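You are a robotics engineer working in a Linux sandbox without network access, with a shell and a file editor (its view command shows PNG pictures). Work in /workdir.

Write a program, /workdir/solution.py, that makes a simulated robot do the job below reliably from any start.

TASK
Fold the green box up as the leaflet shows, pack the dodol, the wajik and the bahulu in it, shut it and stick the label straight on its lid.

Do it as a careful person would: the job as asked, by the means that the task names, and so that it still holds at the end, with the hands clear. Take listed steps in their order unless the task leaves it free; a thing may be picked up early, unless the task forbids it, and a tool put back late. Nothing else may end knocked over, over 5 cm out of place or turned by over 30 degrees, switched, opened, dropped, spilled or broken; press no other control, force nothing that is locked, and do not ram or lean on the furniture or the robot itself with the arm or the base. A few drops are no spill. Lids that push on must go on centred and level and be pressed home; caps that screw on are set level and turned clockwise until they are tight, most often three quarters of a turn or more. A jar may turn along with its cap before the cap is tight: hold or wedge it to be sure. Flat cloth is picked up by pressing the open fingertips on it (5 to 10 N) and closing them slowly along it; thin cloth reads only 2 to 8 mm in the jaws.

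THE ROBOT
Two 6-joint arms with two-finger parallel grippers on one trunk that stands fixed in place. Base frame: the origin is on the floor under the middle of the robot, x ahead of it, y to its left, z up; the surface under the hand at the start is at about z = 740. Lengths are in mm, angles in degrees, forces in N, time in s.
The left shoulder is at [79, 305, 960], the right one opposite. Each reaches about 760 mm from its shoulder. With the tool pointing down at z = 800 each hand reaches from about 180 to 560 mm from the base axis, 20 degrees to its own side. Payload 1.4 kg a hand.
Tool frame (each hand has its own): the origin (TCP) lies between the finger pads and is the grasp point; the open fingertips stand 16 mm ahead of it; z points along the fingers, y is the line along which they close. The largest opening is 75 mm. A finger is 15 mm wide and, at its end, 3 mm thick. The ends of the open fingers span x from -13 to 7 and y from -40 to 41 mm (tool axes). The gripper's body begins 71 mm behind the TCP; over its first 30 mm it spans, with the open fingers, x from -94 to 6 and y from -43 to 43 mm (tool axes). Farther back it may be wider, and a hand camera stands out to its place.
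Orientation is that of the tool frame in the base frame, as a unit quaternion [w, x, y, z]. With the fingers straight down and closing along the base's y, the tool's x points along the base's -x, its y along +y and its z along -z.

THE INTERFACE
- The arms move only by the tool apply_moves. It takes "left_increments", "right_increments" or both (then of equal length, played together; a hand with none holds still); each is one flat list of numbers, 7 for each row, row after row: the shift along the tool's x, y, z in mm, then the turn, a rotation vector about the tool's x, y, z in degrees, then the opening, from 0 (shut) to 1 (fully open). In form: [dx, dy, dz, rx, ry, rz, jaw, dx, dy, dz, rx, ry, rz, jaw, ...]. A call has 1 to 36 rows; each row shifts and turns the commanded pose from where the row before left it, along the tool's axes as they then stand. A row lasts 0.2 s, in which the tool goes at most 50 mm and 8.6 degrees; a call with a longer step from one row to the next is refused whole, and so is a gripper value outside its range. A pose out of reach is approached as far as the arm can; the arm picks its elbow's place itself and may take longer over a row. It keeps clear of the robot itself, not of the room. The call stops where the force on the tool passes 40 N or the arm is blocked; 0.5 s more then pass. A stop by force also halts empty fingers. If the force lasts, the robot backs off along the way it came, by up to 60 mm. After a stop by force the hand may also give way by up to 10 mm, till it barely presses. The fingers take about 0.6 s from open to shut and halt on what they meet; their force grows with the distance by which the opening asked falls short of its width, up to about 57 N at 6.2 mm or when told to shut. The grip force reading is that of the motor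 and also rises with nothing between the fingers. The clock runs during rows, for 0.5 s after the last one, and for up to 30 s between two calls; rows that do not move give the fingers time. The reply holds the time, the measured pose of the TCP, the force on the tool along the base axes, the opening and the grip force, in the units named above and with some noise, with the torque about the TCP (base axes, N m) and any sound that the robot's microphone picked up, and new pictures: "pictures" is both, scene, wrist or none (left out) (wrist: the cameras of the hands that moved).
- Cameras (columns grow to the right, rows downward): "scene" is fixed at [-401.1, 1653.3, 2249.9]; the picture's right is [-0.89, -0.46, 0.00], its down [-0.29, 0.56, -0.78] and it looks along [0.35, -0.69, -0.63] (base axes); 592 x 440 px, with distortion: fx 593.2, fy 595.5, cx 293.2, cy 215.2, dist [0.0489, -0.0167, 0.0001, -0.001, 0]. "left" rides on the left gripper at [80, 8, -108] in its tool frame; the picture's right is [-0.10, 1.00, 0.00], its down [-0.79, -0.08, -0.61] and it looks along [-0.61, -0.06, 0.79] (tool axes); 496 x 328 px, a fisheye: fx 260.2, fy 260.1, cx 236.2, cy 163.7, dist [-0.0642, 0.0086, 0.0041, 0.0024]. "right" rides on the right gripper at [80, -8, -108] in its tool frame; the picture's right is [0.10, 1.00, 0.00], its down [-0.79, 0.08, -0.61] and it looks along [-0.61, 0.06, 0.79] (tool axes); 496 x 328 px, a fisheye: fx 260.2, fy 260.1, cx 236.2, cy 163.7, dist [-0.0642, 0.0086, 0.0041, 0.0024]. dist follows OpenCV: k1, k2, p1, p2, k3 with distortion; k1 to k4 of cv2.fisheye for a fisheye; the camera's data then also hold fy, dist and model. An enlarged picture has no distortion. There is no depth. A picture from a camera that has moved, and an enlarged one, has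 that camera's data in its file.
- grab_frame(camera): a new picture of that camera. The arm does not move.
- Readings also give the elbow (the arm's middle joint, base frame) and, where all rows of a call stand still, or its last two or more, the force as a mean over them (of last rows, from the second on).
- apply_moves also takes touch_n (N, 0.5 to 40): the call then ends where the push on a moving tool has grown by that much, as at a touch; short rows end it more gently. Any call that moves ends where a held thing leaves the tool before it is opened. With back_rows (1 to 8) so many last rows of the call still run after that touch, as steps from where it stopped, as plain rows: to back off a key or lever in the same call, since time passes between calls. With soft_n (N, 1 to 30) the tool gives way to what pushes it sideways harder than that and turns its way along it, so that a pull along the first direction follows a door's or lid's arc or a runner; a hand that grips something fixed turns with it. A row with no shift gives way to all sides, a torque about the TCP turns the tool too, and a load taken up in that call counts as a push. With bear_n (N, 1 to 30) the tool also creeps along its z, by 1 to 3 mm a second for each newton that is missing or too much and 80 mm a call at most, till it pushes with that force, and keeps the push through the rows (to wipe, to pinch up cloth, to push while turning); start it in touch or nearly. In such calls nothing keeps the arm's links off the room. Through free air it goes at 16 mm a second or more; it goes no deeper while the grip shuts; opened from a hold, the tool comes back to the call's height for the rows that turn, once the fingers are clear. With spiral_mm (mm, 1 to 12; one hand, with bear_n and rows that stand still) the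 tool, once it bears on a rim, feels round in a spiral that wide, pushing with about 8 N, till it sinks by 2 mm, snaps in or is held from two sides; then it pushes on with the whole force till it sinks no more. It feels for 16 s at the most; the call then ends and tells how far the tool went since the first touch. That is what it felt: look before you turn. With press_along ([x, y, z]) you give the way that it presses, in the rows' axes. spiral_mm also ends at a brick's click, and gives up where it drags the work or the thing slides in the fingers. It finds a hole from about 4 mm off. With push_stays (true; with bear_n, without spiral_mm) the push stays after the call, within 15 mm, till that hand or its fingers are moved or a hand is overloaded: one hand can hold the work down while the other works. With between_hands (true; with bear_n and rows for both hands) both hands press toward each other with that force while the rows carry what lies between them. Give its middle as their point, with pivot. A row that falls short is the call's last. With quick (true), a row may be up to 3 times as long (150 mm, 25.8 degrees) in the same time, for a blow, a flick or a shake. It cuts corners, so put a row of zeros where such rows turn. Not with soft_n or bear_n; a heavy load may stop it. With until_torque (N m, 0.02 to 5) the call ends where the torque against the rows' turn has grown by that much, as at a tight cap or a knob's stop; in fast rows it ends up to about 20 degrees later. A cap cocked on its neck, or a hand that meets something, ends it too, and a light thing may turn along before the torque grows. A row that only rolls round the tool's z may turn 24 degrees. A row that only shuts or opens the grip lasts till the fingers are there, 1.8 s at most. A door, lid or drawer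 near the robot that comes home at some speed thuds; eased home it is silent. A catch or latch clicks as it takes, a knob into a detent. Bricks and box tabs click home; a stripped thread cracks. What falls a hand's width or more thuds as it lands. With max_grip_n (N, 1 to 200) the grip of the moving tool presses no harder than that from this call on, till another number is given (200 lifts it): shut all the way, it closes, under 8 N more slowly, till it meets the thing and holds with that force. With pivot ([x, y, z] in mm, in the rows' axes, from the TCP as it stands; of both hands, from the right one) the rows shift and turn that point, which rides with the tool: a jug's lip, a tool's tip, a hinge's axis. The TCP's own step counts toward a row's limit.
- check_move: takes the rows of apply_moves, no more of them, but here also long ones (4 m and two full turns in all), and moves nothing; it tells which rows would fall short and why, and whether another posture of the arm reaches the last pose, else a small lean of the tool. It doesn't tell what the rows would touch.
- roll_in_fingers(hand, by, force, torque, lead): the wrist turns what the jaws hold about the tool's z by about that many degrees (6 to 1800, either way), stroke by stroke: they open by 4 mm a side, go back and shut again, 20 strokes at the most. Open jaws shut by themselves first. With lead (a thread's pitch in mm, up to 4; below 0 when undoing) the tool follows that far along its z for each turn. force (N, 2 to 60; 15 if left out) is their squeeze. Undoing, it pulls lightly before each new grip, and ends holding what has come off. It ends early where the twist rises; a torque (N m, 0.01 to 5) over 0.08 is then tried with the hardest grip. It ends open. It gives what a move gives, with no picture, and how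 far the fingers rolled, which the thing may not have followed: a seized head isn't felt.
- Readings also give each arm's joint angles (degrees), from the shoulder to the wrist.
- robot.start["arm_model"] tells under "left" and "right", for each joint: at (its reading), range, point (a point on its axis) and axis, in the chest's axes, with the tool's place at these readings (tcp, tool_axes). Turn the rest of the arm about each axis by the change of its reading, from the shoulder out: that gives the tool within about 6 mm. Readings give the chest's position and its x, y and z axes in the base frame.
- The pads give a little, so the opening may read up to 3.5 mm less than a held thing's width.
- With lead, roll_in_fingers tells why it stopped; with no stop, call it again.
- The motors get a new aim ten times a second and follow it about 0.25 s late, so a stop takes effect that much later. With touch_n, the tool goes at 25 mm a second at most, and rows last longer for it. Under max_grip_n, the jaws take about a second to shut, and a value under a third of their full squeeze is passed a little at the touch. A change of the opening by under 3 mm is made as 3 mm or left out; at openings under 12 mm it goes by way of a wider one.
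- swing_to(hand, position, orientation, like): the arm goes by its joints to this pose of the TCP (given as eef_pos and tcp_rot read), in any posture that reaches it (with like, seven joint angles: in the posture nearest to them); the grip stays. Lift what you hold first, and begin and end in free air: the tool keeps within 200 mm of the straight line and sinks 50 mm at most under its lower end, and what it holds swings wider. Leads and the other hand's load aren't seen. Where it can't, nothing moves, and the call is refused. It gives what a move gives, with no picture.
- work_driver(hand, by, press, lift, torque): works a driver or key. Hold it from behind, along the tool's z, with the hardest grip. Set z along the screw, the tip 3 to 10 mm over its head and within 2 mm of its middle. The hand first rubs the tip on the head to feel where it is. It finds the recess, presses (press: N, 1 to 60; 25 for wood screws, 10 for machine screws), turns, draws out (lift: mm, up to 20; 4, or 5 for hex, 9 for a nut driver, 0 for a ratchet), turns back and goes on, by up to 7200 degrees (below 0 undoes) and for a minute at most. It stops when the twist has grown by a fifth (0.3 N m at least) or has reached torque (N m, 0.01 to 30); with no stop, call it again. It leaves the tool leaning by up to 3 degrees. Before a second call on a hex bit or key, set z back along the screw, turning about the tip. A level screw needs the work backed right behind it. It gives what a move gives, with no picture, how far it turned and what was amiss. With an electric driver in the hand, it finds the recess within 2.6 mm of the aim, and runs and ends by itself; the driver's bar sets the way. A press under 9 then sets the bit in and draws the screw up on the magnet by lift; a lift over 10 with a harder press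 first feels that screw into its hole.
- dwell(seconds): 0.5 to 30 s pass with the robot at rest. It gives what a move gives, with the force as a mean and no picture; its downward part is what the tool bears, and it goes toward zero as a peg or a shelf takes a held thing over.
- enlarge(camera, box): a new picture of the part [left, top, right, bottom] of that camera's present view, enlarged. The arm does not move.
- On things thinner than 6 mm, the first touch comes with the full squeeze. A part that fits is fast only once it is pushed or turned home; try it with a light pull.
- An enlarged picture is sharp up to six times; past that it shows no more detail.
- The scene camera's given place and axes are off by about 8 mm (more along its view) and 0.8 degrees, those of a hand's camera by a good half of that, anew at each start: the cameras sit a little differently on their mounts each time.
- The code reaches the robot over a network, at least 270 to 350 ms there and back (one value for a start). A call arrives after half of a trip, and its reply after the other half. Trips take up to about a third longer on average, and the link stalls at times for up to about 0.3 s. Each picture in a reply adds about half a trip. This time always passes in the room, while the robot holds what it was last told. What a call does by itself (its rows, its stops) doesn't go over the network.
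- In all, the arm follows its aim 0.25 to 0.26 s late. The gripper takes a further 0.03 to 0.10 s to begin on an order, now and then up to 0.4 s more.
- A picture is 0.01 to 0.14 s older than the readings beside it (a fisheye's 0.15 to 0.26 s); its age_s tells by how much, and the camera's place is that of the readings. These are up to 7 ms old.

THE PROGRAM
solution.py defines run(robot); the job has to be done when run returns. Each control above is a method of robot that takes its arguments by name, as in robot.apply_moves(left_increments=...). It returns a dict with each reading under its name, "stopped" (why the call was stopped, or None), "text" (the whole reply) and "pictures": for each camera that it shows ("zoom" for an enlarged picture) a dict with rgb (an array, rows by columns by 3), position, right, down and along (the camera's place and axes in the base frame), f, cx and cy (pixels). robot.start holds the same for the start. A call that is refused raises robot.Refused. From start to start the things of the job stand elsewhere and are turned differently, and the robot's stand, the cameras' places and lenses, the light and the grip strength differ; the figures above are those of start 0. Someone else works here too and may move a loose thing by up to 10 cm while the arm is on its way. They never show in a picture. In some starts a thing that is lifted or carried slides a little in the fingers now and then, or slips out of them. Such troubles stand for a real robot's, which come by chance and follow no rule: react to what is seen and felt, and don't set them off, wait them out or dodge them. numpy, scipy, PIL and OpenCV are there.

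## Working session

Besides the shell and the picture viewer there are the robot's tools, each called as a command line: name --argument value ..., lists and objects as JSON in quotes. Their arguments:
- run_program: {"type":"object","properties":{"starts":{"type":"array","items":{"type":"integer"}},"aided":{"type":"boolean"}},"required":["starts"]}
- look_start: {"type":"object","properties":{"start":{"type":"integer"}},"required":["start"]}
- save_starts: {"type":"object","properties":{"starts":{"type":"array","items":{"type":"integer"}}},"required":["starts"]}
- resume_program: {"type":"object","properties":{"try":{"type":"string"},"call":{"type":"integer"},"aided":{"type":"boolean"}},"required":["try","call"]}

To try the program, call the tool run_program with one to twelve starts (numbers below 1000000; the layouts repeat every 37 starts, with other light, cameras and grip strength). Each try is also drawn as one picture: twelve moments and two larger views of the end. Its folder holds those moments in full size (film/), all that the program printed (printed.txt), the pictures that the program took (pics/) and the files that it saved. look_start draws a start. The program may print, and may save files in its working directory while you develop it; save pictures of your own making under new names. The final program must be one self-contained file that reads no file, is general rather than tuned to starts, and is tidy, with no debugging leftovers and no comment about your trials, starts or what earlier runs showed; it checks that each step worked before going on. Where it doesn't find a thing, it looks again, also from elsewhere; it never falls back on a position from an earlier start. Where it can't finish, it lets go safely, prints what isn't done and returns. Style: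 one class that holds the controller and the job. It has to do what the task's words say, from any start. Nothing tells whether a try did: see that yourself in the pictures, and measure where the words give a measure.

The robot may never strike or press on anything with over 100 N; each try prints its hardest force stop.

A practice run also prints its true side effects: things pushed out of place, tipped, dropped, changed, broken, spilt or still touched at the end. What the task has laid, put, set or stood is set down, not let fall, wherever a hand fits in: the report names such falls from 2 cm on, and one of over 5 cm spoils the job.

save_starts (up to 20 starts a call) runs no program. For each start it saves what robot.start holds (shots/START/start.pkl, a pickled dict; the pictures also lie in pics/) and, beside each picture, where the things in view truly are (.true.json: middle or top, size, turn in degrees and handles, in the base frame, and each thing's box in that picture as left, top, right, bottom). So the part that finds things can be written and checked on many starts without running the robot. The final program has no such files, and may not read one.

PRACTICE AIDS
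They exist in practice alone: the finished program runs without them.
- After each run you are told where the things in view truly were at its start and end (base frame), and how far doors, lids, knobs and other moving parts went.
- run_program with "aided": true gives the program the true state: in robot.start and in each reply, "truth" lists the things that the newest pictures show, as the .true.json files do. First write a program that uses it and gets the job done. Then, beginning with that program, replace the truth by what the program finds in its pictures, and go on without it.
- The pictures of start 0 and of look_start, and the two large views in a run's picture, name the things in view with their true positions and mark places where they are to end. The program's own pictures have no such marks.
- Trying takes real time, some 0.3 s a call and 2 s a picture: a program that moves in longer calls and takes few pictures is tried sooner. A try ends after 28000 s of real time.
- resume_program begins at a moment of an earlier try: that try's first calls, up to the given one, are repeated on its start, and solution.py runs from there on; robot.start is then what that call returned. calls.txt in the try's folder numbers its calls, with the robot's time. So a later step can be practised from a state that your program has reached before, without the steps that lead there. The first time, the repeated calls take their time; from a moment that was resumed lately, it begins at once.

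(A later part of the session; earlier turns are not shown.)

```bash
cd /workdir; grep -n "\.load" src/*.py | cut -c1-190; cat src/15_room.py | sed -n '/def route/,$p'; sed -n '/def send/,$p' src/10_arm.py
```

```text
src/10_arm.py:41:        a.jaw, a.load, a.white = self.reply[h + "_grip_width"], 0, None
src/10_arm.py:194:        return a.q + DEAD_BAND * a.sense + a.push * (SOFTNESS + GIVE), 0 if a.load else a.jaw
src/10_arm.py:247:        if row and not any(self.arms[h].load for h in hands):
src/15_room.py:103:            return np.min([self.room(body), self.apart(body, other), self.gap(true, slabs) - a.load,
src/15_room.py:104:                           true[..., 2].min(-1) - TABLE - 12 - a.load], (0, 2))
src/30_plan.py:189:                if not self.arms[h].load:
src/30_plan.py:194:            if a.load or (self.gap(self.stance(h)[1], self.box_slabs()) > 25 and a.goal[2, 3] > TABLE + 50):
src/50_pack.py:48:        self.arms[h].load = 40
src/50_pack.py:93:            self.arms[h].load = 0
src/50_pack.py:122:        a.load = 0
src/50_pack.py:153:            if self.arms[take.hand].load:
src/50_pack.py:160:                job = self.arms[take.hand].load and self.arrange(step, self.box)
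src/60_work.py:59:                self.arms[h].load = 0
    def route(self, h, goal, jaw):
        """Rows of joint angles that take a hand to a pose through free air, or None."""
        a, other = self.arms[h], self.stance(OTHER[h])
        slabs = self.box_slabs()
        end = self.motor_angles(h, goal)[0]

        def room(q):
            body = self.body(h, np.stack([q, q], 1), np.array([jaw, a.jaw]))
            true = body[..., 1, :, :]
            return np.min([self.room(body), self.apart(body, other), self.gap(true, slabs) - a.load,
                           true[..., 2].min(-1) - TABLE - 12 - a.load], (0, 2))

        def tries():
            for ups in (0, 0), (0, 50), (50, 0), (50, 50), (50, 120), (120, 50), (120, 120), (200, 200):
                yield [shift(0, 0, up) @ p for p, up in zip((a.goal, goal), ups) if up]
            for height in 170, 220, 255, 290:
                yield [shift(0, 0, max(TABLE + height - p[2, 3], 10)) @ p for p in (a.goal, goal)]
            for back in 40, 90:
                yield [a.goal @ shift(0, 0, -back), goal @ shift(0, 0, -back)]
            for _ in range(150):
                ends = [[p @ shift(0, 0, -self.random.uniform(20, 110)), shift(0, 0, self.random.uniform(20, 70)) @ p][self.random.integers(2)]
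                        for p in (a.goal, goal)]
                vias = shift(self.random.normal(0, 55, 3) + self.random.normal(0, 45, (2, 3)) + (0, 40 * SIDE[h], 70)) @ ends
                yield [p for p in (ends[0], *vias, ends[1]) if self.random.random() < 0.7]

        first, last = room(np.array([a.q, end]))
        best, best_spare = None, -99
        for k, vias in enumerate(tries()):
            stops, spare = self.motor_angles(h, np.array([*vias, goal]))
            if spare[:-1].min(initial=9) < 0:
                continue
            path = np.vstack([self.between(a, p, q, 19) for p, q in zip([a.q, *stops], stops)])
            count = np.arange(len(path))
            spare = (room(path) - np.min([first + count * 1.5, last + count[::-1] * 1.5, 13.5 + 0 * count], 0)).min()
            if spare > best_spare:
                best, best_spare = stops, spare
            if best_spare > -1.5 - k / 13:
                return np.vstack([self.between(a, p, q) for p, q in zip([a.q, *best], best)])
        return None

    def travel(self, h, goal, jaw=None):
        a = self.arms[h]
        jaw = a.jaw if jaw is None else jaw
        path = self.route(h, goal, jaw)
        if path is None and self.park(h):
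            path = self.route(h, goal, jaw)
        if path is None:
            raise Snag(f"the {h} hand has no free way")
        self.follow(h, path, goal, jaw)

    def follow(self, h, path, goal, jaw):
        a = self.arms[h]
        if a.adrift:
            self.anchor(h)
        a.goal, a.jaw, a.effort, a.push, orders = goal, jaw, np.zeros(7), np.zeros(6), []
        for q in path:
            a.q, a.sense = q, np.clip(a.sense + (q - a.q) / 0.25, -1, 1)
            orders.append(self.order(a))
        self.send({h: orders})

    def park(self, h):
        """Takes a hand to its own side of the table, if there is a way. Tells whether it went."""
        a, goal = self.arms[h], pose(aimed(-Z, (-1, -0.3 * SIDE[h], 0)), (260, 420 * SIDE[h], 930))
        path = self.route(h, goal, a.jaw) if norm(a.goal[:3, 3] - goal[:3, 3]) > 40 else None
        if path is not None:
            self.follow(h, path, goal, a.jaw)
        return path is not None

    def reach(self, h, goal, jaw=None, body=None):
        """Brings a hand to a pose, with the other one out of the way of it and of its work."""
        jaw = self.arms[h].jaw if jaw is None else jaw
        body = self.body(h, self.motor_angles(h, goal)[0], jaw) if body is None else body
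        if self.apart(body, self.stance(OTHER[h])).min() < 25 or self.route(h, goal, jaw) is None:
            self.park(OTHER[h])
        self.travel(h, goal, jaw)
    def send(self, orders, **options):
        """Plays rows of joint angles and openings. A flap that shifts in the fingers halts a call, which is then taken up again."""
        orders = {**{h: [self.order(a)] for h, a in self.arms.items() if a.push.any()}, **orders}
        count, aims, done = max(map(len, orders.values())), {}, 0
        for h, order in orders.items():
            a, (q, jaws) = self.arms[h], zip(*order, *order[-1:] * (count - len(order)))
            aims[h] = self.chain(a, np.clip(q, a.range[:, 0] + 0.4, a.range[:, 1] - 0.4))[0], jaws
        while done < count:
            rows, reached = {h: [] for h in aims}, []
            while done < count:
                steps = {h: six(shift(0, 0, TIP) @ inv(self.arms[h].told) @ aims[h][0][done] @ shift(0, 0, -TIP)) for h in aims}
                n = 1 + int(max(max(norm(step[:3]) / 8.5, norm(step[3:]) / 49) for step in steps.values()))
                if len(reached) + n > 36:
                    break
                for h, (poses, jaws) in aims.items():
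                    parts = motion(steps[h] * np.arange(n + 1)[:, None] / n)
                    rows[h] += [[*d[3:], *d[:3], min(jaws[done] / OPEN, 1)] for d in six(inv(parts[:-1]) @ parts[1:])]
                    self.arms[h].told = poses[done]
                reached, done = reached + [done] * n, done + 1
            self.reply = self.robot.apply_moves(**{h + "_increments": np.ravel(r).tolist() for h, r in rows.items()}, **options)
            row = self.heed(aims)
            if row is not None:
                done = min(reached[min(row, len(reached) - 1)], count - 1)

    def heed(self, hands):
        """Counts the clicks of the last call and raises what stopped it. If that was only a flap that shifted, returns its row."""
        self.clicks += str(self.reply.get("heard")).count("click")
        fault = self.reply["stopped"] or next((k + str(v) for k, v in self.reply.items() if "out of reach" in k), "")
        if not fault:
            return None
        for h in hands:
            a = self.arms[h]
            a.adrift = a.push.any() or not self.reply["stopped"]
            if self.reply["stopped"]:
                a.told = self.chain(a, self.solve(a, self.read_pose(h))[0] + GIVE * a.push * 0.7)[0]
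        row = re.search(r"row (\d+).*held thing left", fault)
        if row and not any(self.arms[h].load for h in hands):
            return int(row[1])
        for h in hands:
            self.resync(h)
        raise Snag("the arm stopped: " + fault)

    def await_jaws(self, h):
        """Gives closing fingers the time to meet what is between them."""
        for _ in range(5):
            before = self.width(h)
            self.send({h: [self.order(self.arms[h])]})
            if before - self.width(h) < 0.5:
                return

    def wait(self, seconds):
        self.reply = self.robot.dwell(seconds=seconds)
        self.heed([h for h in HANDS if f"{h} hand" in str(self.reply["stopped"])])
```

```bash
cd /workdir; awk '/ label$/{f=1} f' runs/040_start17/out.txt | cut -c1-170 | head -50; grep -n "LABEL\|^LID\|^SWEET\|^ROOM" src/0*.py
```

```text
steps 54 label
[671] near t=1971.6 | r tip[ 317.2 -195.5   88.3] err[-1.1 -1.6 -1.1] F[ 1.  -0.8  1.8] w44.0 g0 B350,40,741,-59,0 bw=91.2 fw=89.2 lfe=89.5 liw=100.1 llw=89.1 low=89.7 lw
[673] on t=1974.0 | r tip[ 315.9 -176.6   72.6] err[ 0.6 -3.  -2.4] F[-0.3 -0.4  0.3] w44.0 g0 B350,40,741,-59,0 bw=91.2 fw=89.2 lfe=89.5 liw=100.1 llw=89.1 low=89.7 lwt=
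[677] pinch t=1979.1 | r tip[ 317.  -171.5   81.6] err[1.6 2.8 6. ] F[-0.3 -0.5  0.5] w0.3 g55 B350,40,741,-59,0 bw=91.2 fw=89.2 lfe=89.5 liw=100.1 llw=89.1 low=89.7 lwt=
[678] off t=1983.3 | r tip[ 318.8 -203.7  160. ] err[-0.8 -0.4 -0. ] F[ 1.1 -0.2 -1.5] w0.3 g55 B350,40,741,-59,0 bw=91.2 fw=89.2 lfe=89.5 liw=100.1 llw=89.1 low=89.7 lwt
=== lay the label by right t=1983.3 cost -60 along [ 0.   5.7 -8.2] box [342.9  34.4 -58.7] 
  look right [682] hits 107 0.66 misfit 5 place [342.5  32.8 -58.8]  lid=88(91)~1.5 lfe=82(90)~2.5 lbe=83(90)~2.5 li=97(100)~3.5 rfe=83(90)~2.5 rbe=83(90)~2.5 0.7s
[683] near t=1993.9 | r tip[  4.7   5.7 127.2] err[ 1.7 -2.  -4.5] F[-0.4  0.6  2. ] w0.3 g56 B350,40,741,-59,0 bw=91.2 fw=89.2 llw=89.1 lwt=79.1 l=91.3 rfe=89.5 riw=97.6
[686] down t=2000.1 | r tip[  3.1 -17.9  70.2] err[0.1 1.3 2.1] F[ 0.3 -2.8  8.8] w0.3 g55 B352,42,741,-59,0 bw=91.0 fw=89.3 llw=89.1 lwt=79.1 l=91.5 rfe=89.5 riw=97.6 rl
[690] leave t=2010.3 | r tip[  1.7 -63.  133.9] err[-1.2 -2.   0. ] F[ 0.3  0.5 -1.5] w20.2 g0 | l tip[-14.   37.4  65.6] err[ 1.1 -3.1  1. ] F[-1.8 -0.2  9.7] w0.0 g38 B
  look right [694] hits 274 0.84 misfit 0 place [341.3  40.  -58.8] NEW lfe=82(90)~2.5 lbe=83(90)~2.5 li=97(100)~3.5 rfe=83(90)~2.5 rbe=83(90)~2.5 0.7s
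=== press the label on by left t=2014.8 cost -33 along [  0.  -0. -10.] box [341.3  40.  -58.8] 
  look left [697] hits 214 0.92 misfit 2 place [341.3  40.2 -59. ]  lfe=82(90)~2.5 lbe=83(90)~2.5 li=96(100)~3.5 rfe=83(90)~2.5 rbe=83(90)~2.5 0.2s
[698] near t=2026.8 | l tip[12.1 -3.6 79.1] err[ 0.  -1.2 -2.8] F[-0.7  0.3  0.7] w0.0 g40 B351,41,741,-59,0 bw=91.2 fw=89.2 llw=89.1 lwt=79.1 l=91.3 rfe=89.5 riw=97.6 rl
[702] press t=2044.5 | l tip[-8.6 -1.8 72. ] err[-1.7  0.5 -3.8] F[ 1.   0.3 -1.6] w0.0 g40 B344,38,741,-62,0 bw=91.1 fw=89.3 lbe=89.5 liw=100.1 llw=89.1 low=89.7 lwt=79.
[703] leave t=2046.4 | l tip[ -6.7  -0.1 136. ] err[ 0.4  2.2 -0.9] F[-0.5 -0.1 -1.2] w0.0 g40 B344,38,741,-62,0 bw=91.1 fw=89.3 liw=100.1 llw=89.1 low=89.7 lwt=79.1 l=89
  look left [704] hits 191 0.82 misfit 2 place [337.6  39.6 -61.7] NEW lfe=82(90)~2.5 lbe=83(90)~2.5 li=96(100)~3.5 rfe=83(90)~2.5 rbe=83(90)~2.5 0.7s
  look left [705] hits 207 0.94 misfit 3 place [336.7  39.2 -62.2]  back=87(91)~0.9 lid=88(90)~1.2 lfe=82(90)~2.5 lbe=83(90)~2.5 li=96(100)~3.5 rfe=83(90)~2.5 rbe=83(90)~
ALL DONE
[705] end t=2046.4 B344,38,741,-62,0 bw=91.1 fw=89.3 liw=100.1 llw=89.1 low=89.7 lwt=79.1 l=89.9 riw=97.6 rlw=89.0 rwt=81.6 tf=89.7
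src/01_const.py:27:SWEETS = {"dodol": (0.15, 0.55), "wajik": (0.55, 1.0), "bahulu": (-0.3, 0.15)}
src/01_const.py:28:SWEET, FEEDER, LABEL = np.array([46.0, 85, 18]), np.array([118.0, 120, 75]), np.array([60.0, 80])
src/01_const.py:67:ROOM = 53.0
src/01_const.py:69:LABEL_GRIP, LABEL_DRAG, LID = 23.0, 3.0, np.array([0, 1.8, WALL + 2 * HALF_CARD])
```

```bash
cd /workdir; cat > an26.py <<'E'
from vw import *
p,V=load('runs/040_start17')
for v in V[-8:]:
    T=v['truth']; B=T['green box']; P=planar(*B['centre'][:2],B['yaw'])
    if 'label' in T: L=T['label']; print(v['n'],carry(inv(P),np.array(L['centre'],float)),wrap(L['yaw']-B['yaw']))
print([ (k,{a:b for a,b in t.items() if a not in('box','name')}) for k,t in V[-1]['truth'].items() if 'label' in k or 'place' in k or 'goal' in k])
E
python3 an26.py; grep -n "thing label" runs/040_*/out.txt | awk -F: '{a[$1]=$0} END{for(k in a) print a[k]}' | cut -c6-120; python3 - <<'E'
import json,glob
for t in json.load(open(glob.glob('/workdir/shots/3/pics/*scene.true.json')[0]))['things']:
    if 'green box ' not in t['name']: print({k:v for k,v in t.items() if k!='box'})
print([k for k in json.load(open(glob.glob('/workdir/shots/3/pics/*scene.true.json')[0]))])
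E
```

```text
646 [ 321.1 -144.8   75. ] 11.0
648 [ 321.1 -144.8   75. ] 11.0
667 [ 318.7 -147.2   75. ] 9.0
682 [  8.4  21.8 136. ] 1.0
694 [12.5 -0.5 64. ] 0.0
697 [12.5 -0.5 64. ] 0.0
704 [12.9 -1.2 65. ] -1.0
705 [12.9 -1.2 65. ] -1.0
[('label', {'centre': [349.0, 26.0, 805.0], 'size': [60.0, 80.0, 0.0], 'yaw': -63.0, 'tilt': 1, 'foot_top_z': [804.0, 806.0]}), ('label feeder', {'centre': [421.0, -282.0, 777.0], 'size': [120.0, 118.0, 75.0], 'yaw': -50.0, 'tilt': 0, 'foot_top_z': [740.0, 815.0]})]
040_start10/out.txt:524:   thing label far 999 at [ 324.3 -293.3] -113 off [4.1 2.2] -0.3
040_start18/out.txt:25:   thing label far 999 at [ 491.3 -329.4] -65 off [-0.4  0.6] -0.3
040_start26/out.txt:441:   thing label far 999 at [ 623.8 -287.6] -67 off [5.  2.4] 0.7
040_start17/out.txt:380:   thing label far 999 at [ 379.8 -311.7] -50 off [ 3.1 -0.8] 0.3
040_start6/out.txt:368:   thing label far 999 at [ 297.8 -339.7] -89 off [ 3.1 -0.9] -0.3
040_start25/out.txt:376:   thing label far 999 at [ 417.6 -500. ] -87 off [6.9 0.8] 0.9
040_start16/out.txt:23:   thing label far 999 at [ 566.6 -243.5] -126 off [5.4 1.7] -0.6
040_start4/out.txt:266:   thing label far 999 at [ 534.1 -359.6] -73 off [2.6 1.3] -0.7
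040_start12/out.txt:22:   thing label far 999 at [ 567.7 -200.3] -69 off [ 0.8 -1.1] -0.1
040_start20/out.txt:23:   thing label far 999 at [ 431.5 -318.4] -114 off [2.2 1.5] -0.3
040_start1/out.txt:25:   thing label far 999 at [ 340.8 -262. ] -60 off [ 4.  -2.1] -0.0
{'name': 'green box', 'centre': [425.0, -61.0, 741.0], 'size': [196.0, 108.0, 3.0], 'yaw': 50.0, 'tilt': 0, 'foot_top_z': [740.0, 743.0]}
{'name': 'dodol', 'centre': [594.0, 240.0, 749.0], 'size': [46.0, 85.0, 18.0], 'yaw': -135.0, 'tilt': 0, 'foot_top_z': [740.0, 758.0]}
{'name': 'wajik', 'centre': [632.0, 362.0, 749.0], 'size': [46.0, 85.0, 18.0], 'yaw': 104.0, 'tilt': 0, 'foot_top_z': [740.0, 758.0]}
{'name': 'bahulu', 'centre': [391.0, 324.0, 749.0], 'size': [46.0, 85.0, 18.0], 'yaw': 154.0, 'tilt': 0, 'foot_top_z': [740.0, 758.0]}
{'name': 'label', 'centre': [432.0, -320.0, 815.0], 'size': [60.0, 80.0, 0.0], 'yaw': -127.0, 'tilt': 0, 'foot_top_z': [815.0, 816.0]}
{'name': 'label feeder', 'centre': [467.0, -345.0, 777.0], 'size': [120.0, 118.0, 75.0], 'yaw': -127.0, 'tilt': 0, 'foot_top_z': [740.0, 815.0]}
['time_s', 'things']
```

```bash
cd /workdir; sed -n '1,/def push_step/p' src/40_fold.py | sed -n '/def pinch_ways/,$p'; sed -n '/^def to(/,/^def /p;/^def uprights/,/^def /p' src/00_head.py src/01_const.py; sed -n '/def __init__/,/def /p' src/10_arm.py
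```

```text
    def pinch_ways(self, name, spots, leans, angle=90.0, depth=30.0, held=False):
        """Waypoints that close a hand on a raised flap and stand it at an angle; the grip on it; the costs."""
        panel, rest = self.panels[name], self.flap_angle(name)
        length = FLAPS[name][0]
        spot, flip, lean = choices(spots, (1, -1), leans)
        x = panel.axis * flip[:, None]
        turns = aimed(-panel.way * cos(lean[:, None]) + x * sin(lean[:, None]), x)
        outward = -np.sign(turns[:, 2, 1])
        frame = self.folded(self.flap_at(name, angle))[name]

        def at_edge(a, deep, jaw, clear=0, **more):
            edge = carry(self.folded(self.flap_at(name, a))[name], panel.hinge + panel.way * length + panel.axis * spot[:, None])
            at = np.c_[-6.3 * np.sign(lean), outward * (jaw / 2 - clear), 0 * lean]
            goal = placed(frame[:3, :3] @ turns, edge - frame[:3, :3] @ panel.way * deep, at)
            low = 2 - goal[:, 2, 3] + abs(goal[:, 2, 1]) * jaw / 2 + abs(goal[:, 2, 0]) * 6.3
            return to(goal @ shift(np.outer(np.maximum(low, 0) / goal[:, 2, 2].clip(max=-0.3), Z)), jaw=jaw,
                      angles=self.flap_at(name, a), **more)

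        if rest < angle - 22:
            depth = min(depth, length * sin(rest))
            stages = np.linspace(rest, angle, 2 + int((angle - rest) / 11))
            spans = depth / np.tan(np.radians(stages + 90 - angle))
            wide = min(spans[0] + 28, OPEN)
            ways = [at_edge(rest, deep, wide, 12) for deep in (-22, depth)]
            ways += [at_edge(a, depth, np.clip(span + 4, 14, wide - 8), -1.5, force=-PINCH_PRESS * Z, rows=2) for a, span in zip(stages, spans)]
        else:
            slant = depth * np.tan(np.radians(min(rest - angle, 55)))
            ways = [at_edge(rest, deep, 36 + abs(slant), 18 + max(slant, 0)) for deep in (-22, depth)]
        ways += [to(rows=2), at_edge(angle, depth, 0, rows=3), to(force=-PINCH_PRESS * Z * (not held), rows=2)]
        return ways, inv(frame) @ ways[-2]["goal"], abs(lean) / 5 + abs(angle - 90) / 8

    def pinch(self, job):
        h, thick = job.hand, 5 + 8 * ("outer" in job.step.title)
        self.play(job, "pinch", max_grip_n=200)
        for _ in range(2):
            if self.width(h) > thick:
                self.await_jaws(h)
            if self.width(h) > thick:
                self.move({h: to(jaw=self.width(h) + 8, rows=3)})
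                self.settle(h, times=1)
                self.move({h: to(jaw=0, rows=5)})
        if not 0.8 < self.width(h) < thick + 3:
            raise Snag("the flap is not in the fingers")
        planned = self.arms[job.hand].goal
        off = self.where(job.hand)[:3, 3] - planned[:3, 3]
        job.place, job.slip = shift(off * (1, 1, 0)) @ job.place, shift(planned[2, :3] * off[2])

    def letting_go(self, name, grip, angles):
        frame = self.folded(angles)[name]
        along = frame[:3, :3] @ self.panels[name].way
        return [to(frame @ grip, jaw=0, angles=angles, force=0 * Z), to(jaw=34, rows=2), to(shift(along * 55) @ frame @ grip)]

    def fold_step(self, name, peak, seconds, angle):
        """A hand pinches a raised flap and bends it over, against the table."""
        ways, grip, costs = self.pinch_ways(name, FLAPS[name][1], (0, 15, -15, 30, -30, 42, -42), angle)
        rest = self.set_by(self.flap_angle(name), peak - 15 * ("inner" in name), seconds)

        def at(a):
            angles = self.flap_at(name, a)
            frame = self.folded(angles)[name]
            moment = self.moment(name, angles[name]) * (a > rest)
            hinge = carry(inv(grip), self.panels[name].hinge + self.panels[name].axis * (grip[:, :3, 3] @ self.panels[name].axis)[:, None, None])
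            lever = (inv(frame @ grip)[:, :3, :3] @ self.panels[name].way) * -moment / PINCH_PRESS
            return to(frame @ grip, jaw=0, angles=angles, force=-PINCH_PRESS * Z, at=hinge[:, 0] + lever)

        loose = max(min(angle, rest + 35), rest)
        step = self.step(
            f"fold {name} from {angle} to {peak}", self.fold, costs, self.kin(name), above=ways[:1], pinch=ways[1:],
            over=[at(a) for a in np.linspace(angle, peak, 2 + int((peak - angle) / 14))[1:]],
            back=[at(a) for a in np.linspace(peak, loose, 2 + int((peak - loose) / 20))[1:]],
            leave=self.letting_go(name, grip, self.flap_at(name, loose)))
        step.seconds, step.after = seconds, self.flap_at(name, rest)
        step.disturbs = self.ears(name)
        return step

    def fold(self, job):
        self.begin(job)
        self.pinch(job)
        self.play(job, "over")
        if job.step.seconds:
            self.settle(job.hand, times=1, within=4)
            self.wait(job.step.seconds)
        self.play(job, "back")
        self.play(job, "leave")

    def handles(self):
        """Grips on the standing flaps, by which the box can be slid."""
        steps, flat = [], self.angles["back"] < 70
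        for name, cost in (("front", 0), *((h + " inner", 12 * flat) for h in HANDS), ("tuck", 24)):
            rest = self.flap_angle(name)
            if rest < 13 or self.folded()[self.panels[name].line[-2 - ("inner" in name)]][2, 2] < cos(12):
                continue
            extras = {56: 0, 64: 0, 76: 20, 88: 30} if rest < 30 or cost else {90: 0, 70: 0} if rest < 70 else {90: 0}
            for angle, extra in extras.items():
                ways, grip, costs = self.pinch_ways(name, FLAPS[name][1], (0, 17, -17, 32, -32), angle)
                steps.append(self.step("slide by " + name, self.slide, costs + cost + extra + 14 * (rest < 30), self.kin(name),
                                       above=ways[:1], pinch=ways[1:], leave=self.letting_go(name, grip, self.flap_at(name, angle))))
                steps[-1].after = self.flap_at(name, self.set_by(rest, angle, 6))
        return steps + [self.wall_handle(side) for side in HANDS if self.flap_angle(side + " inner") > 170]

    def wall_handle(self, side, press=PINCH_PRESS):
        y, flip, lean = choices((0, -14, -28), (1, -1), (0, 17, -17, 32, -32))
        x = Y * flip[:, None]
        goals = pose(aimed(-Z * cos(lean[:, None]) + x * sin(lean[:, None]), x), np.c_[0 * y - 95 * SIDE[side], y, 0 * y + 42])
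        return self.step(f"slide by {side} outer", self.slide, abs(lean) / 5 + abs(y) / 12, self.side_wall(side),
                         above=[to(shift(0, 0, 48) @ goals, jaw=36)],
                         pinch=[to(goals, force=-press * Z * (press > PINCH_PRESS)), to(rows=2), to(jaw=0, rows=3), to(force=-press * Z, rows=2)],
                         leave=[to(force=0 * Z), to(jaw=34, rows=2), to(shift(0, 0, 55) @ goals)])

    def steadied(self, step, side):
        """Has the other hand hold the box by the far side wall during a step, if that wall stands."""
        if self.flap_angle(OTHER[side] + " inner") > 165:
            step.holders, step.hold = self.wall_handle(OTHER[side], PINCH_HOLD), PINCH_HOLD
        return step

    def side_wall(self, side):
        return [name for name in self.panels if side in name and "wing" not in name]

    def against(self, name, angles, turns, points):
        """Poses in which shut fingers lie against the outer face of a panel, and how far they had to give way."""
        panel, frame = self.panels[name], self.folded(angles)[name]
        goals = pose(turns, carry(frame, points))
        balls, radii = carry(inv(frame) @ goals, self.fingers[:, :3]), self.fingers[:, 3]
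        inside = (balls[..., :2] @ panel.normals.T < panel.limits + radii[:, None]).all(-1)
        depth = np.where(inside, balls[..., 2] + radii, 0).max(-1)
        goals = shift(-frame[:3, 2] * depth[:, None]) @ goals
        goals[:, 2, 3] = np.maximum(goals[:, 2, 3], 8)
        return goals, depth

    def push_step(self, name, peak, seconds):
def to(goal=None, **more):
    """A waypoint: goal (pose of the fingertips), force, at (where it acts), jaw, step, rows, angles (of the box)."""
    return dict(more, goal=goal)


def aimed(along, x):
def uprights(tilts=(14, 28)):
    """Turns of a hand that points more or less down, and their tilts."""
    tilt, way, roll = choices((0, *tilts), range(0, 360, 45), range(0, 360, 45))
    tilt, way, roll = (v[(tilt > 0) | (way == 0)] for v in (tilt, way, roll))
    return spin(np.c_[cos(way), sin(way), 0 * way], tilt) @ spin(Z, roll) @ spin(Y, 180), tilt


def drag(force):
    def __init__(self, robot):
        self.robot = robot
        self.reply = robot.start
        self.arms = {h: self.read_arm(h) for h in HANDS}
        self.build_blank()
        self.build_gripper()
        self.angles = dict.fromkeys(self.panels, 0.0)
        self.unsure = dict.fromkeys(list(self.panels)[1:], 0.2)
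        self.box_places = []
        self.touched = True
        self.looks = []
        self.obstacles = {}
        self.things = {}
        self.packed = {}
        self.failures = {}
        self.margins = {}
        self.slack = 0
        self.clicks = 0
        self.table_edge = 0.0
        self.random = np.random.default_rng(0)
        for h in HANDS:
            self.resync(h)

    # ---------------------------------------------------------------- kinematics

    def read_arm(self, h):
```

```bash
cd /workdir; PYTHONPATH=. python3 - <<'E'
from ed import edit
s=open('src/50_pack.py').read()
i=s.index("    def lay(self, job):")
s=s[:i]+'''    def lay_job(self, peels):
        """The best way to lay a label that is taken by one of some jobs: with the other hand's help, or else without."""
        step = self.lay_step(peels)
        for step.held in True, False:
            job = self.arrange(step, self.box)
            if job:
                return job
        raise Snag("the label can't be brought to the lid")

    def lay(self, job):
        self.begin(job)
        self.play(job, "near")
        self.settle(job.hand)
        self.arms[job.hand].load = 0
        self.play(job, "down")
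        if job.holder:
            with suppress(Snag):
                self.hold(job)
        self.play(job, "leave")
        self.end(job)

    def label_on_lid(self):
        """Looks at the shut box from above. Returns the label's pose in the box frame, if it lies on the lid."""
        for h in "right", "left", "right":
            view = self.view_of(h, self.box @ shift(LID), np.array([150, 100, 0]), (200, 270))
            if view and self.look(h, view):
                place = self.spot_label(view, carry(self.box, LID), 45, True)
                return None if place is None else inv(self.box) @ place
        raise Snag("the lid can't be seen")

    def stick_label(self):
        """One try at taking the label to the lid, or at rubbing it on once it lies there. Tells whether that is done."""
        if not any(a.load for a in self.arms.values()):
            place = self.label_on_lid()
            if place is not None:
                spots = carry(place, [(x, y, 0) for x, y in ((0, 0), (-19, 29), (19, 29), (19, 0), (19, -29), (-19, -29), (-19, 0))])
                return self.advance([(0, self.press_step("press the label on", spots, 7))])
            self.seek_label()
            peels = self.peels()
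            lay = self.lay_job(peels)
            self.peel(next(job for job in peels if job.hand == lay.hand and job.step.flips[job.index] == lay.step.flips[lay.index]))
        self.lay(self.lay_job([self.peeled]))
        return False
'''
open('src/50_pack.py','w').write(s)
edit('50_pack.py',
("""        self.play(job, "pinch", max_grip_n=200)
        self.play(job, "off")
""","""        self.play(job, "pinch", max_grip_n=200)
        self.play(job, "off")
        self.arms[h].load, self.peeled = 40, job
"""),
("def lay_step(self, peels, middle=LID):","def lay_step(self, peels):"),
("planar(*middle[:2], np.array([0, 180]), middle[2])","planar(*LID[:2], np.array([0, 180]), LID[2])"),
("[middle + (x, y, 0) for x","[LID + (x, y, 0) for x"),
("""        if 6 < room < 27.5 and self.failures.get("make room", 0) < 3:
            self.advance([(0, self.spread_step(x))])
            return
""","""        if 6 < room < (27.5, 26, 0)[min(self.failures.get("make room", 0), 2)]:
            self.advance([(0, self.spread_step(x))])
            return False
"""),
("""        if name in self.packed:
            return
""","""        if name in self.packed:
            return False
"""),
("""            return self.advance([(0, step)], move=True)
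""","""            self.advance([(0, step)], move=True)
            return False
"""),
("""            return self.free_sweet(name)
""","""            self.free_sweet(name)
            return False
"""),
("""        self.shift_sweet(take, put, grips)
        self.seek(name)
""","""        self.shift_sweet(take, put, grips)
        self.seek(name)
        return False
"""),
("""            self.failures.pop("press the lid home", 0)
        self.advance(steps)
""","""            self.failures.pop("press the lid home", 0)
        self.advance(steps)
        return False
"""),
("""            self.angles["tuck"] = 90
""","""            self.angles.update(tuck=90, back=91)
"""),
)
edit('40_fold.py',
('''Where there is no good one, or if told to, it moves the box."""''','''Where there is no good one, or if told to, it moves the box.

        Tells whether a step ran to its end.
        """'''),
("""        before = dict(self.angles)
        try:
            job.step.run(job)
        except Snag as snag:
            self.recover(snag)
""","""        before, ended = dict(self.angles), not hasattr(job, "way")
        try:
            job.step.run(job)
        except Snag as snag:
            self.recover(snag)
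            ended = False
"""),
("""        if not hasattr(job, "way"):
            self.slack = 0
""","""        if not hasattr(job, "way"):
            self.slack = 0
        return ended
"""))
edit('10_arm.py',("        self.failures = {}\n","        self.peeled = None\n        self.failures = {}\n"))
edit('60_work.py',("self.stick_label, 5)","self.stick_label, 8)"))
E
sed -i "s/p.persist('label', p.stick_label, 3)/p.persist('label', p.stick_label, 6)/" ex/x2.py
sed -i "s/def label_on_lid(s, m): .*/def label_on_lid(s): return shift(LID) if s.log[-1].startswith('lay') else None/" dry.py
./mk.sh x2; time ./st.sh 22 3; nohup ./bgdry.sh "$(seq 0 26)" v/out.txt >/dev/null 2>&1 &
cat bgdry.sh
```

```text
22 robot 169 s; real 71 s; calls 66
[62] press t=154.2 | r tip[ 44.7 -87.3   1.7] err[-0.3 -3.2  0.6] F[ 3.8 -5.1 25.4] w66.2 g2 B366,-58,742,-93,0 liw=27.1 riw=26.4
[63] lift t=157.8 | r tip[ 46.5 -76.3  26.9] err[1.4 0.1 1.7] F[ 6.5 -9.  23.6] w59.1 g13 B366,-58,742,-92,0 fw=47.6 liw=27.1 riw=26.4
[65] leave t=168.8 | r tip[ 44.5 -86.1  66.8] err[-0.6  0.1  1.1] F[-5.6  5.6 -0.2] w75.0 g0 B368,-58,741,-93,0 fw=23.4 lfe=-0.6 liw=27.1 rfe=-0.6 riw
steps 4 fold
END Over()
[66] end t=169.0 B368,-58,741,-93,0 fw=23.4 lfe=-0.6 liw=27.1 rfe=-0.6 riw=26.4
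#!/bin/bash
cd /workdir; for n in $1; do timeout 1500 nice -n 19 python3 dry.py "[$n]" >> $2 2>&1; done
real	1m11.813s
user	1m11.551s
sys	0m0.258s
```

```bash
cd /workdir; : > v/out.txt; ls -t ex | head -5; cat ex/$(ls -t ex | grep -v "x2\|res\|dev" | head -1); ls runs/040_start10 | grep ck | sort -t l -k3 -n | tail -12 | xargs; ls runs/040_start6 | grep ck | sort -t l -k3 -n | tail -12 | xargs; grep -n "^===\|^steps" runs/040_start10/out.txt | tail -22 | cut -c1-120;  grep -n "^===\|^steps" runs/040_start6/out.txt | tail -14 | cut -c1-120; tail -25 ex/dev.py
```

```text
x2.py
res.py
x9.py
x7.py
x8.py
LIMIT, REPEAT, NOCLICK = 1900, 2.9, 3
def run(robot):
    p = resumed(robot, '/workdir/runs/028_start13/ck19_call234.pkl'); p.clicks = 0; p.count = {}
    try: experiment(p, 1)
    except Exception: say(traceback.format_exc())
    p.dump()
ck36_call603.pkl ck37_call603.pkl ck38_call614.pkl ck39_call639.pkl ck40_call665.pkl ck41_call692.pkl ck42_call692.pkl ck43_call699.pkl ck44_call711.pkl ck45_call724.pkl ck46_call740.pkl ck47_call756.pkl
ck32_call461.pkl ck33_call472.pkl ck34_call498.pkl ck35_call498.pkl ck36_call512.pkl ck37_call526.pkl ck38_call540.pkl ck39_call549.pkl ck40_call562.pkl ck41_call569.pkl ck42_call575.pkl ck43_call582.pkl
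465:=== put the wajik by left t=1779.8 cost -18 along [ 0.   5.2 -8.6] box [ 430.6  122.4 -118.3] 
472:steps 36 wajik
478:steps 37 bahulu
480:=== make room by left t=1803.5 cost -18 along [ 0.   5.3 -8.5] box [ 429.9  120.7 -118.3] 
487:steps 38 bahulu
495:=== put the bahulu by left t=1858.8 cost -69 along [ 2.3 -0.8 -9.7] box [ 432.4  121.1 -118.3] 
498:steps 39 bahulu
504:=== put the bahulu by left t=1894.8 cost -64 along [ 3.6  2.  -9.1] box [ 429.2  120.4 -119. ] 
510:steps 40 bahulu
516:=== put the bahulu by left t=1937.2 cost -21 along [ 0.   5.2 -8.6] box [ 429.8  120.1 -118.4] 
523:steps 41 bahulu
529:steps 42 shut
530:=== slide by front by right t=1959.1 cost -30 along [-2.9  0.  -9.6] box [ 429.3  121.  -118.3] to [429.1 119.9 -86.
535:steps 43 shut
536:=== bend left wing at -18 by tuck by left t=1981.4 cost -53 along [ 7.3  2.2 -6.5] box [426.9 115.8 -87.3] 
541:steps 44 shut
542:=== bend right wing at -18 by tuck by right t=2031.5 cost -55 along [-8.9  2.9 -3.4] box [427.5 120.4 -86.8] 
547:steps 45 shut
548:=== bend tuck at -15 by left wing by left t=2076.6 cost -64 along [ 2.4  2.2 -9.4] box [424.3 118.  -87.2] 
554:steps 46 shut
555:=== bend tuck at -15 by right wing by left t=2134.4 cost -72 along [ 0.   2.7 -9.6] box [ 398.7  142.  -106.8] 
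561:steps 47 shut
386:steps 37 shut
387:=== bend tuck at -15 by left wing by right t=1449.2 cost -67 along [-4.7  2.2 -8.5] box [402.6 -21.9 -84.9] 
392:steps 38 shut
393:=== bend tuck at -15 by left wing by left t=1495.8 cost -56 along [ 2.4  2.8 -9.3] box [ 378.3  -11.  -104.5] 
398:steps 39 shut
399:=== bend tuck at -15 by right wing by left t=1521.6 cost -37 along [ 4.7  2.7 -8.4] box [ 373.8   -8.6 -103.5] 
404:steps 40 shut
405:=== slide by front by right t=1567.6 cost -25 along [  0.   0. -10.] box [349.7  -8.5 -86.4] to [369.7  -8.5 -86.4]
410:steps 41 shut
411:=== slide by front by right t=1591.3 cost -27 along [  0.   0. -10.] box [362.7  -6.2 -86.1] to [382.7  -6.1 -94.1]
416:steps 42 shut
417:=== bend tuck at -15 by left wing by left t=1605.9 cost -60 along [ 2.4  2.7 -9.3] box [377.   -0.1 -93.4] 
421:steps 43 shut
422:=== bend tuck at -15 by right wing by left t=1627.0 cost -53 along [ 4.7  2.5 -8.5] box [376.3  -0.7 -94. ] 
        tr = s.robot.fresh.values()
        say(o, *[f"B{t['centre'][0]:.0f},{t['centre'][1]:.0f},{t['centre'][2]:.0f},{t['yaw']:.0f},{t['tilt']}" for t in tr if t['name'] == 'green box'],
            *[''.join(w[0] for w in t['name'].split()[2:]) + '=%.1f' % t['now'] for t in sorted(tr, key=lambda t: t['name']) if 'now' in t and abs(t['now']) > .5])
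    def look(s, h, view=None, guesses=({},)):
        view = view or s.shoot(h); t = time.time(); n = len(s.box_places)
        a0, u0, b0 = dict(s.angles), dict(s.unsure), s.box_places[-1:]; f = super().look(h, view, guesses)
        s.views.append(dict(h=h, n=s.robot.n, reply={k: v for k, v in s.reply.items() if k not in ('pictures', 'text')}, camera=view.camera, q=view.q, truth=dict(s.robot.truth), angles=a0, unsure=u0, guesses=guesses, learnt={k: s.arms[k].learnt for k in HANDS}, box=b0, balls=view.balls, fit=f and dict(eye=f.eye, normal=f.normal, pull=f.pull), place=len(s.box_places) - 1))
        say(f"  look {h} [{s.robot.n}]", 'NONE' if f is None else f"hits {f.hits} {f.share:.2f} misfit {s.looks[-1].misfit:.0f} place {s.box_places[-1]} {'NEW' * (len(s.box_places) > n)} " + ' '.join(f'{short(k)}={v:.0f}({s.now(k):.0f})~{f.doubt[k]:.1f}' for k, v in f.angles.items() if abs(v - s.now(k)) > 3 or k in guesses[0]), f'{time.time() - t:.1f}s')
        return f
    def dump(s):
        pickle.dump(dict(views=s.views, start={k: v for k, v in s.robot.start.items()}, learnt={h: s.arms[h].learnt for h in HANDS}), open('log.pkl', 'wb'))
def run(robot):
    p = Dev(robot)
    try: experiment(p)
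    except Exception: say(traceback.format_exc())
    p.dump()
def _begin(s, job):
    g = job.step.goals[job.index, 0]
    say(f"=== {job.step.title} by {job.hand} t={s.reply['t']} cost {job.cost:.0f} along {g[:3, 2] * 10} box {s.box_places[-1]}", 'to %s' % np.r_[job.way[-1, :2, 3], heading(job.way[-1])] if hasattr(job, 'way') else ''); Packer.begin(s, job)
def _play(s, job, phase, scale=1.0, **o):
    Packer.play(s, job, phase, scale, **o); s.state(f'{phase} x{scale:.2f}', job.hand, *([job.holder.hand] if job.holder else []))
Dev.begin, Dev.play = _begin, _play
def _recover(s, e): say('SNAG', e); Packer.recover(s, e)
Dev.recover = _recover
def print(*a): pass
```

```bash
cd /workdir; cat > ex/x10.py <<'E'
def run(robot):
    import glob
    t = robot.start['t']
    p = resumed(robot, '/workdir/runs/040_start10/ck45_call724.pkl' if t > 2000 else '/workdir/runs/040_start6/ck37_call526.pkl'); p.clicks = 0; p.count = {}; p.failures = {}; p.peeled = None
    for h in HANDS:
        for n, a in ((' outer', 90), (' top', 80), (' inner', 100), (' front ear', 90), (' back ear', 90)): p.angles[h + n] = a; p.unsure.pop(h + n, 0)
    try: experiment(p, 1)
    except Exception: say(traceback.format_exc())
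    p.dump()
E
./mk.sh x10
```

```text
(no output)
```

resume_program --try "040_start10" --call 724 --aided true

```text
start 10: the program ran to its end; ended at 2272 s after 73 calls; force stops 1, the hardest at 40 N; side effects: none; picture: runs/041_start10/film.png
truly, at the start (base frame, mm): green box middle [325.0, 72.0, 741.0], turned -140.0 degrees; dodol middle [526.0, 366.0, 749.0], turned 51.0 degrees; green box inside top [328.0, 69.0, 743.0], turned -140.0 degrees; wajik middle [304.0, 327.0, 749.0], turned 10.0 degrees; bahulu middle [213.0, 289.0, 749.0], turned -162.0 degrees; label middle [324.0, -292.0, 815.0], turned -114.0 degrees; green box right back ear middle [289.0, -69.0, 741.0], turned to 0.0 degrees (shut 90.0, open 0.0); green box right outer wall middle [226.0, -12.0, 741.0], turned to -0.0 degrees (shut 90.0, open 0.0); green box left front ear middle [362.0, 212.0, 741.0], turned to -0.0 degrees (shut 90.0, open 0.0); green box right wall top middle [199.0, -35.0, 741.0], turned to -0.0 degrees (shut 90.0, open 0.0); green box right inner wall middle [173.0, -57.0, 741.0], turned to -0.0 degrees (shut 90.0, open 0.0); green box back wall middle [380.0, 6.0, 741.0], turned to -0.0 degrees (shut 90.0, open 0.0); green box right lid wing middle [350.0, -129.0, 741.0], turned to 0.0 degrees (shut 90.0, open 0.0); green box right front ear middle [180.0, 59.0, 741.0], turned to -0.0 degrees (shut 90.0, open 0.0); green box lid middle [434.0, -58.0, 741.0], turned to -0.0 degrees (shut 90.0, open 0.0); green box front wall middle [270.0, 137.0, 741.0], turned to 0.0 degrees (shut 90.0, open 0.0)
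truly, at the end (base frame, mm): green box middle [418.0, 133.0, 741.0], turned -57.0 degrees; label middle [421.0, 137.0, 804.0], turned -57.0 degrees; green box lid middle [418.0, 133.0, 802.0], turned to 91.3 degrees (shut 90.0, open 0.0); green box back wall middle [462.0, 162.0, 773.0], turned to 91.2 degrees (shut 90.0, open 0.0); green box right wall top middle [470.0, 54.0, 805.0], turned to 80.0 degrees (shut 90.0, open 0.0); green box front wall middle [373.0, 103.0, 773.0], turned to 89.2 degrees (shut 90.0, open 0.0); green box tuck flap middle [375.0, 105.0, 772.0], turned to 88.3 degrees (shut 90.0, open 0.0); green box right lid wing middle [467.0, 61.0, 779.0], turned to 90.0 degrees (shut 90.0, open 0.0); green box right inner wall middle [468.0, 57.0, 775.0], turned to 99.2 degrees (shut 90.0, open 0.0); green box left wall top middle [366.0, 212.0, 805.0], turned to 78.1 degrees (shut 90.0, open 0.0); green box right outer wall middle [472.0, 51.0, 773.0], turned to 89.6 degrees (shut 90.0, open 0.0); green box left lid wing middle [371.0, 207.0, 779.0], turned to 89.2 degrees (shut 90.0, open 0.0); green box left inner wall middle [368.0, 209.0, 775.0], turned to 101.1 degrees (shut 90.0, open 0.0); green box left outer wall middle [364.0, 215.0, 773.0], turned to 89.7 degrees (shut 90.0, open 0.0); leaflet middle [767.0, 34.0, 873.0], turned -86.0 degrees; label feeder middle [363.0, -309.0, 777.0], turned -114.0 degrees
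truly, parts that move: green box right back ear turns from 90 (shut) to 0 (open) degrees: 0 at the start, -21.7 to 129.1 on the way, 89.5 at the end; green box right outer wall turns from 90 (shut) to 0 (open) degrees: -0 at the start, -0.1 to 90.5 on the way, 89.6 at the end; green box left front ear turns from 90 (shut) to 0 (open) degrees: -0 at the start, -9.5 to 127.4 on the way, 89.5 at the end; green box right wall top turns from 90 (shut) to 0 (open) degrees: -0 at the start, -1.4 to 80.4 on the way, 80 at the end; green box right inner wall turns from 90 (shut) to 0 (open) degrees: -0 at the start, -0.3 to 133.9 on the way, 99.2 at the end; green box back wall turns from 90 (shut) to 0 (open) degrees: -0 at the start, -0 to 145.6 on the way, 91.2 at the end; green box right lid wing turns from 90 (shut) to 0 (open) degrees: 0 at the start, 0 to 150.7 on the way, 90 at the end; green box right front ear turns from 90 (shut) to 0 (open) degrees: -0 at the start, -9.5 to 141.3 on the way, 89.5 at the end
```

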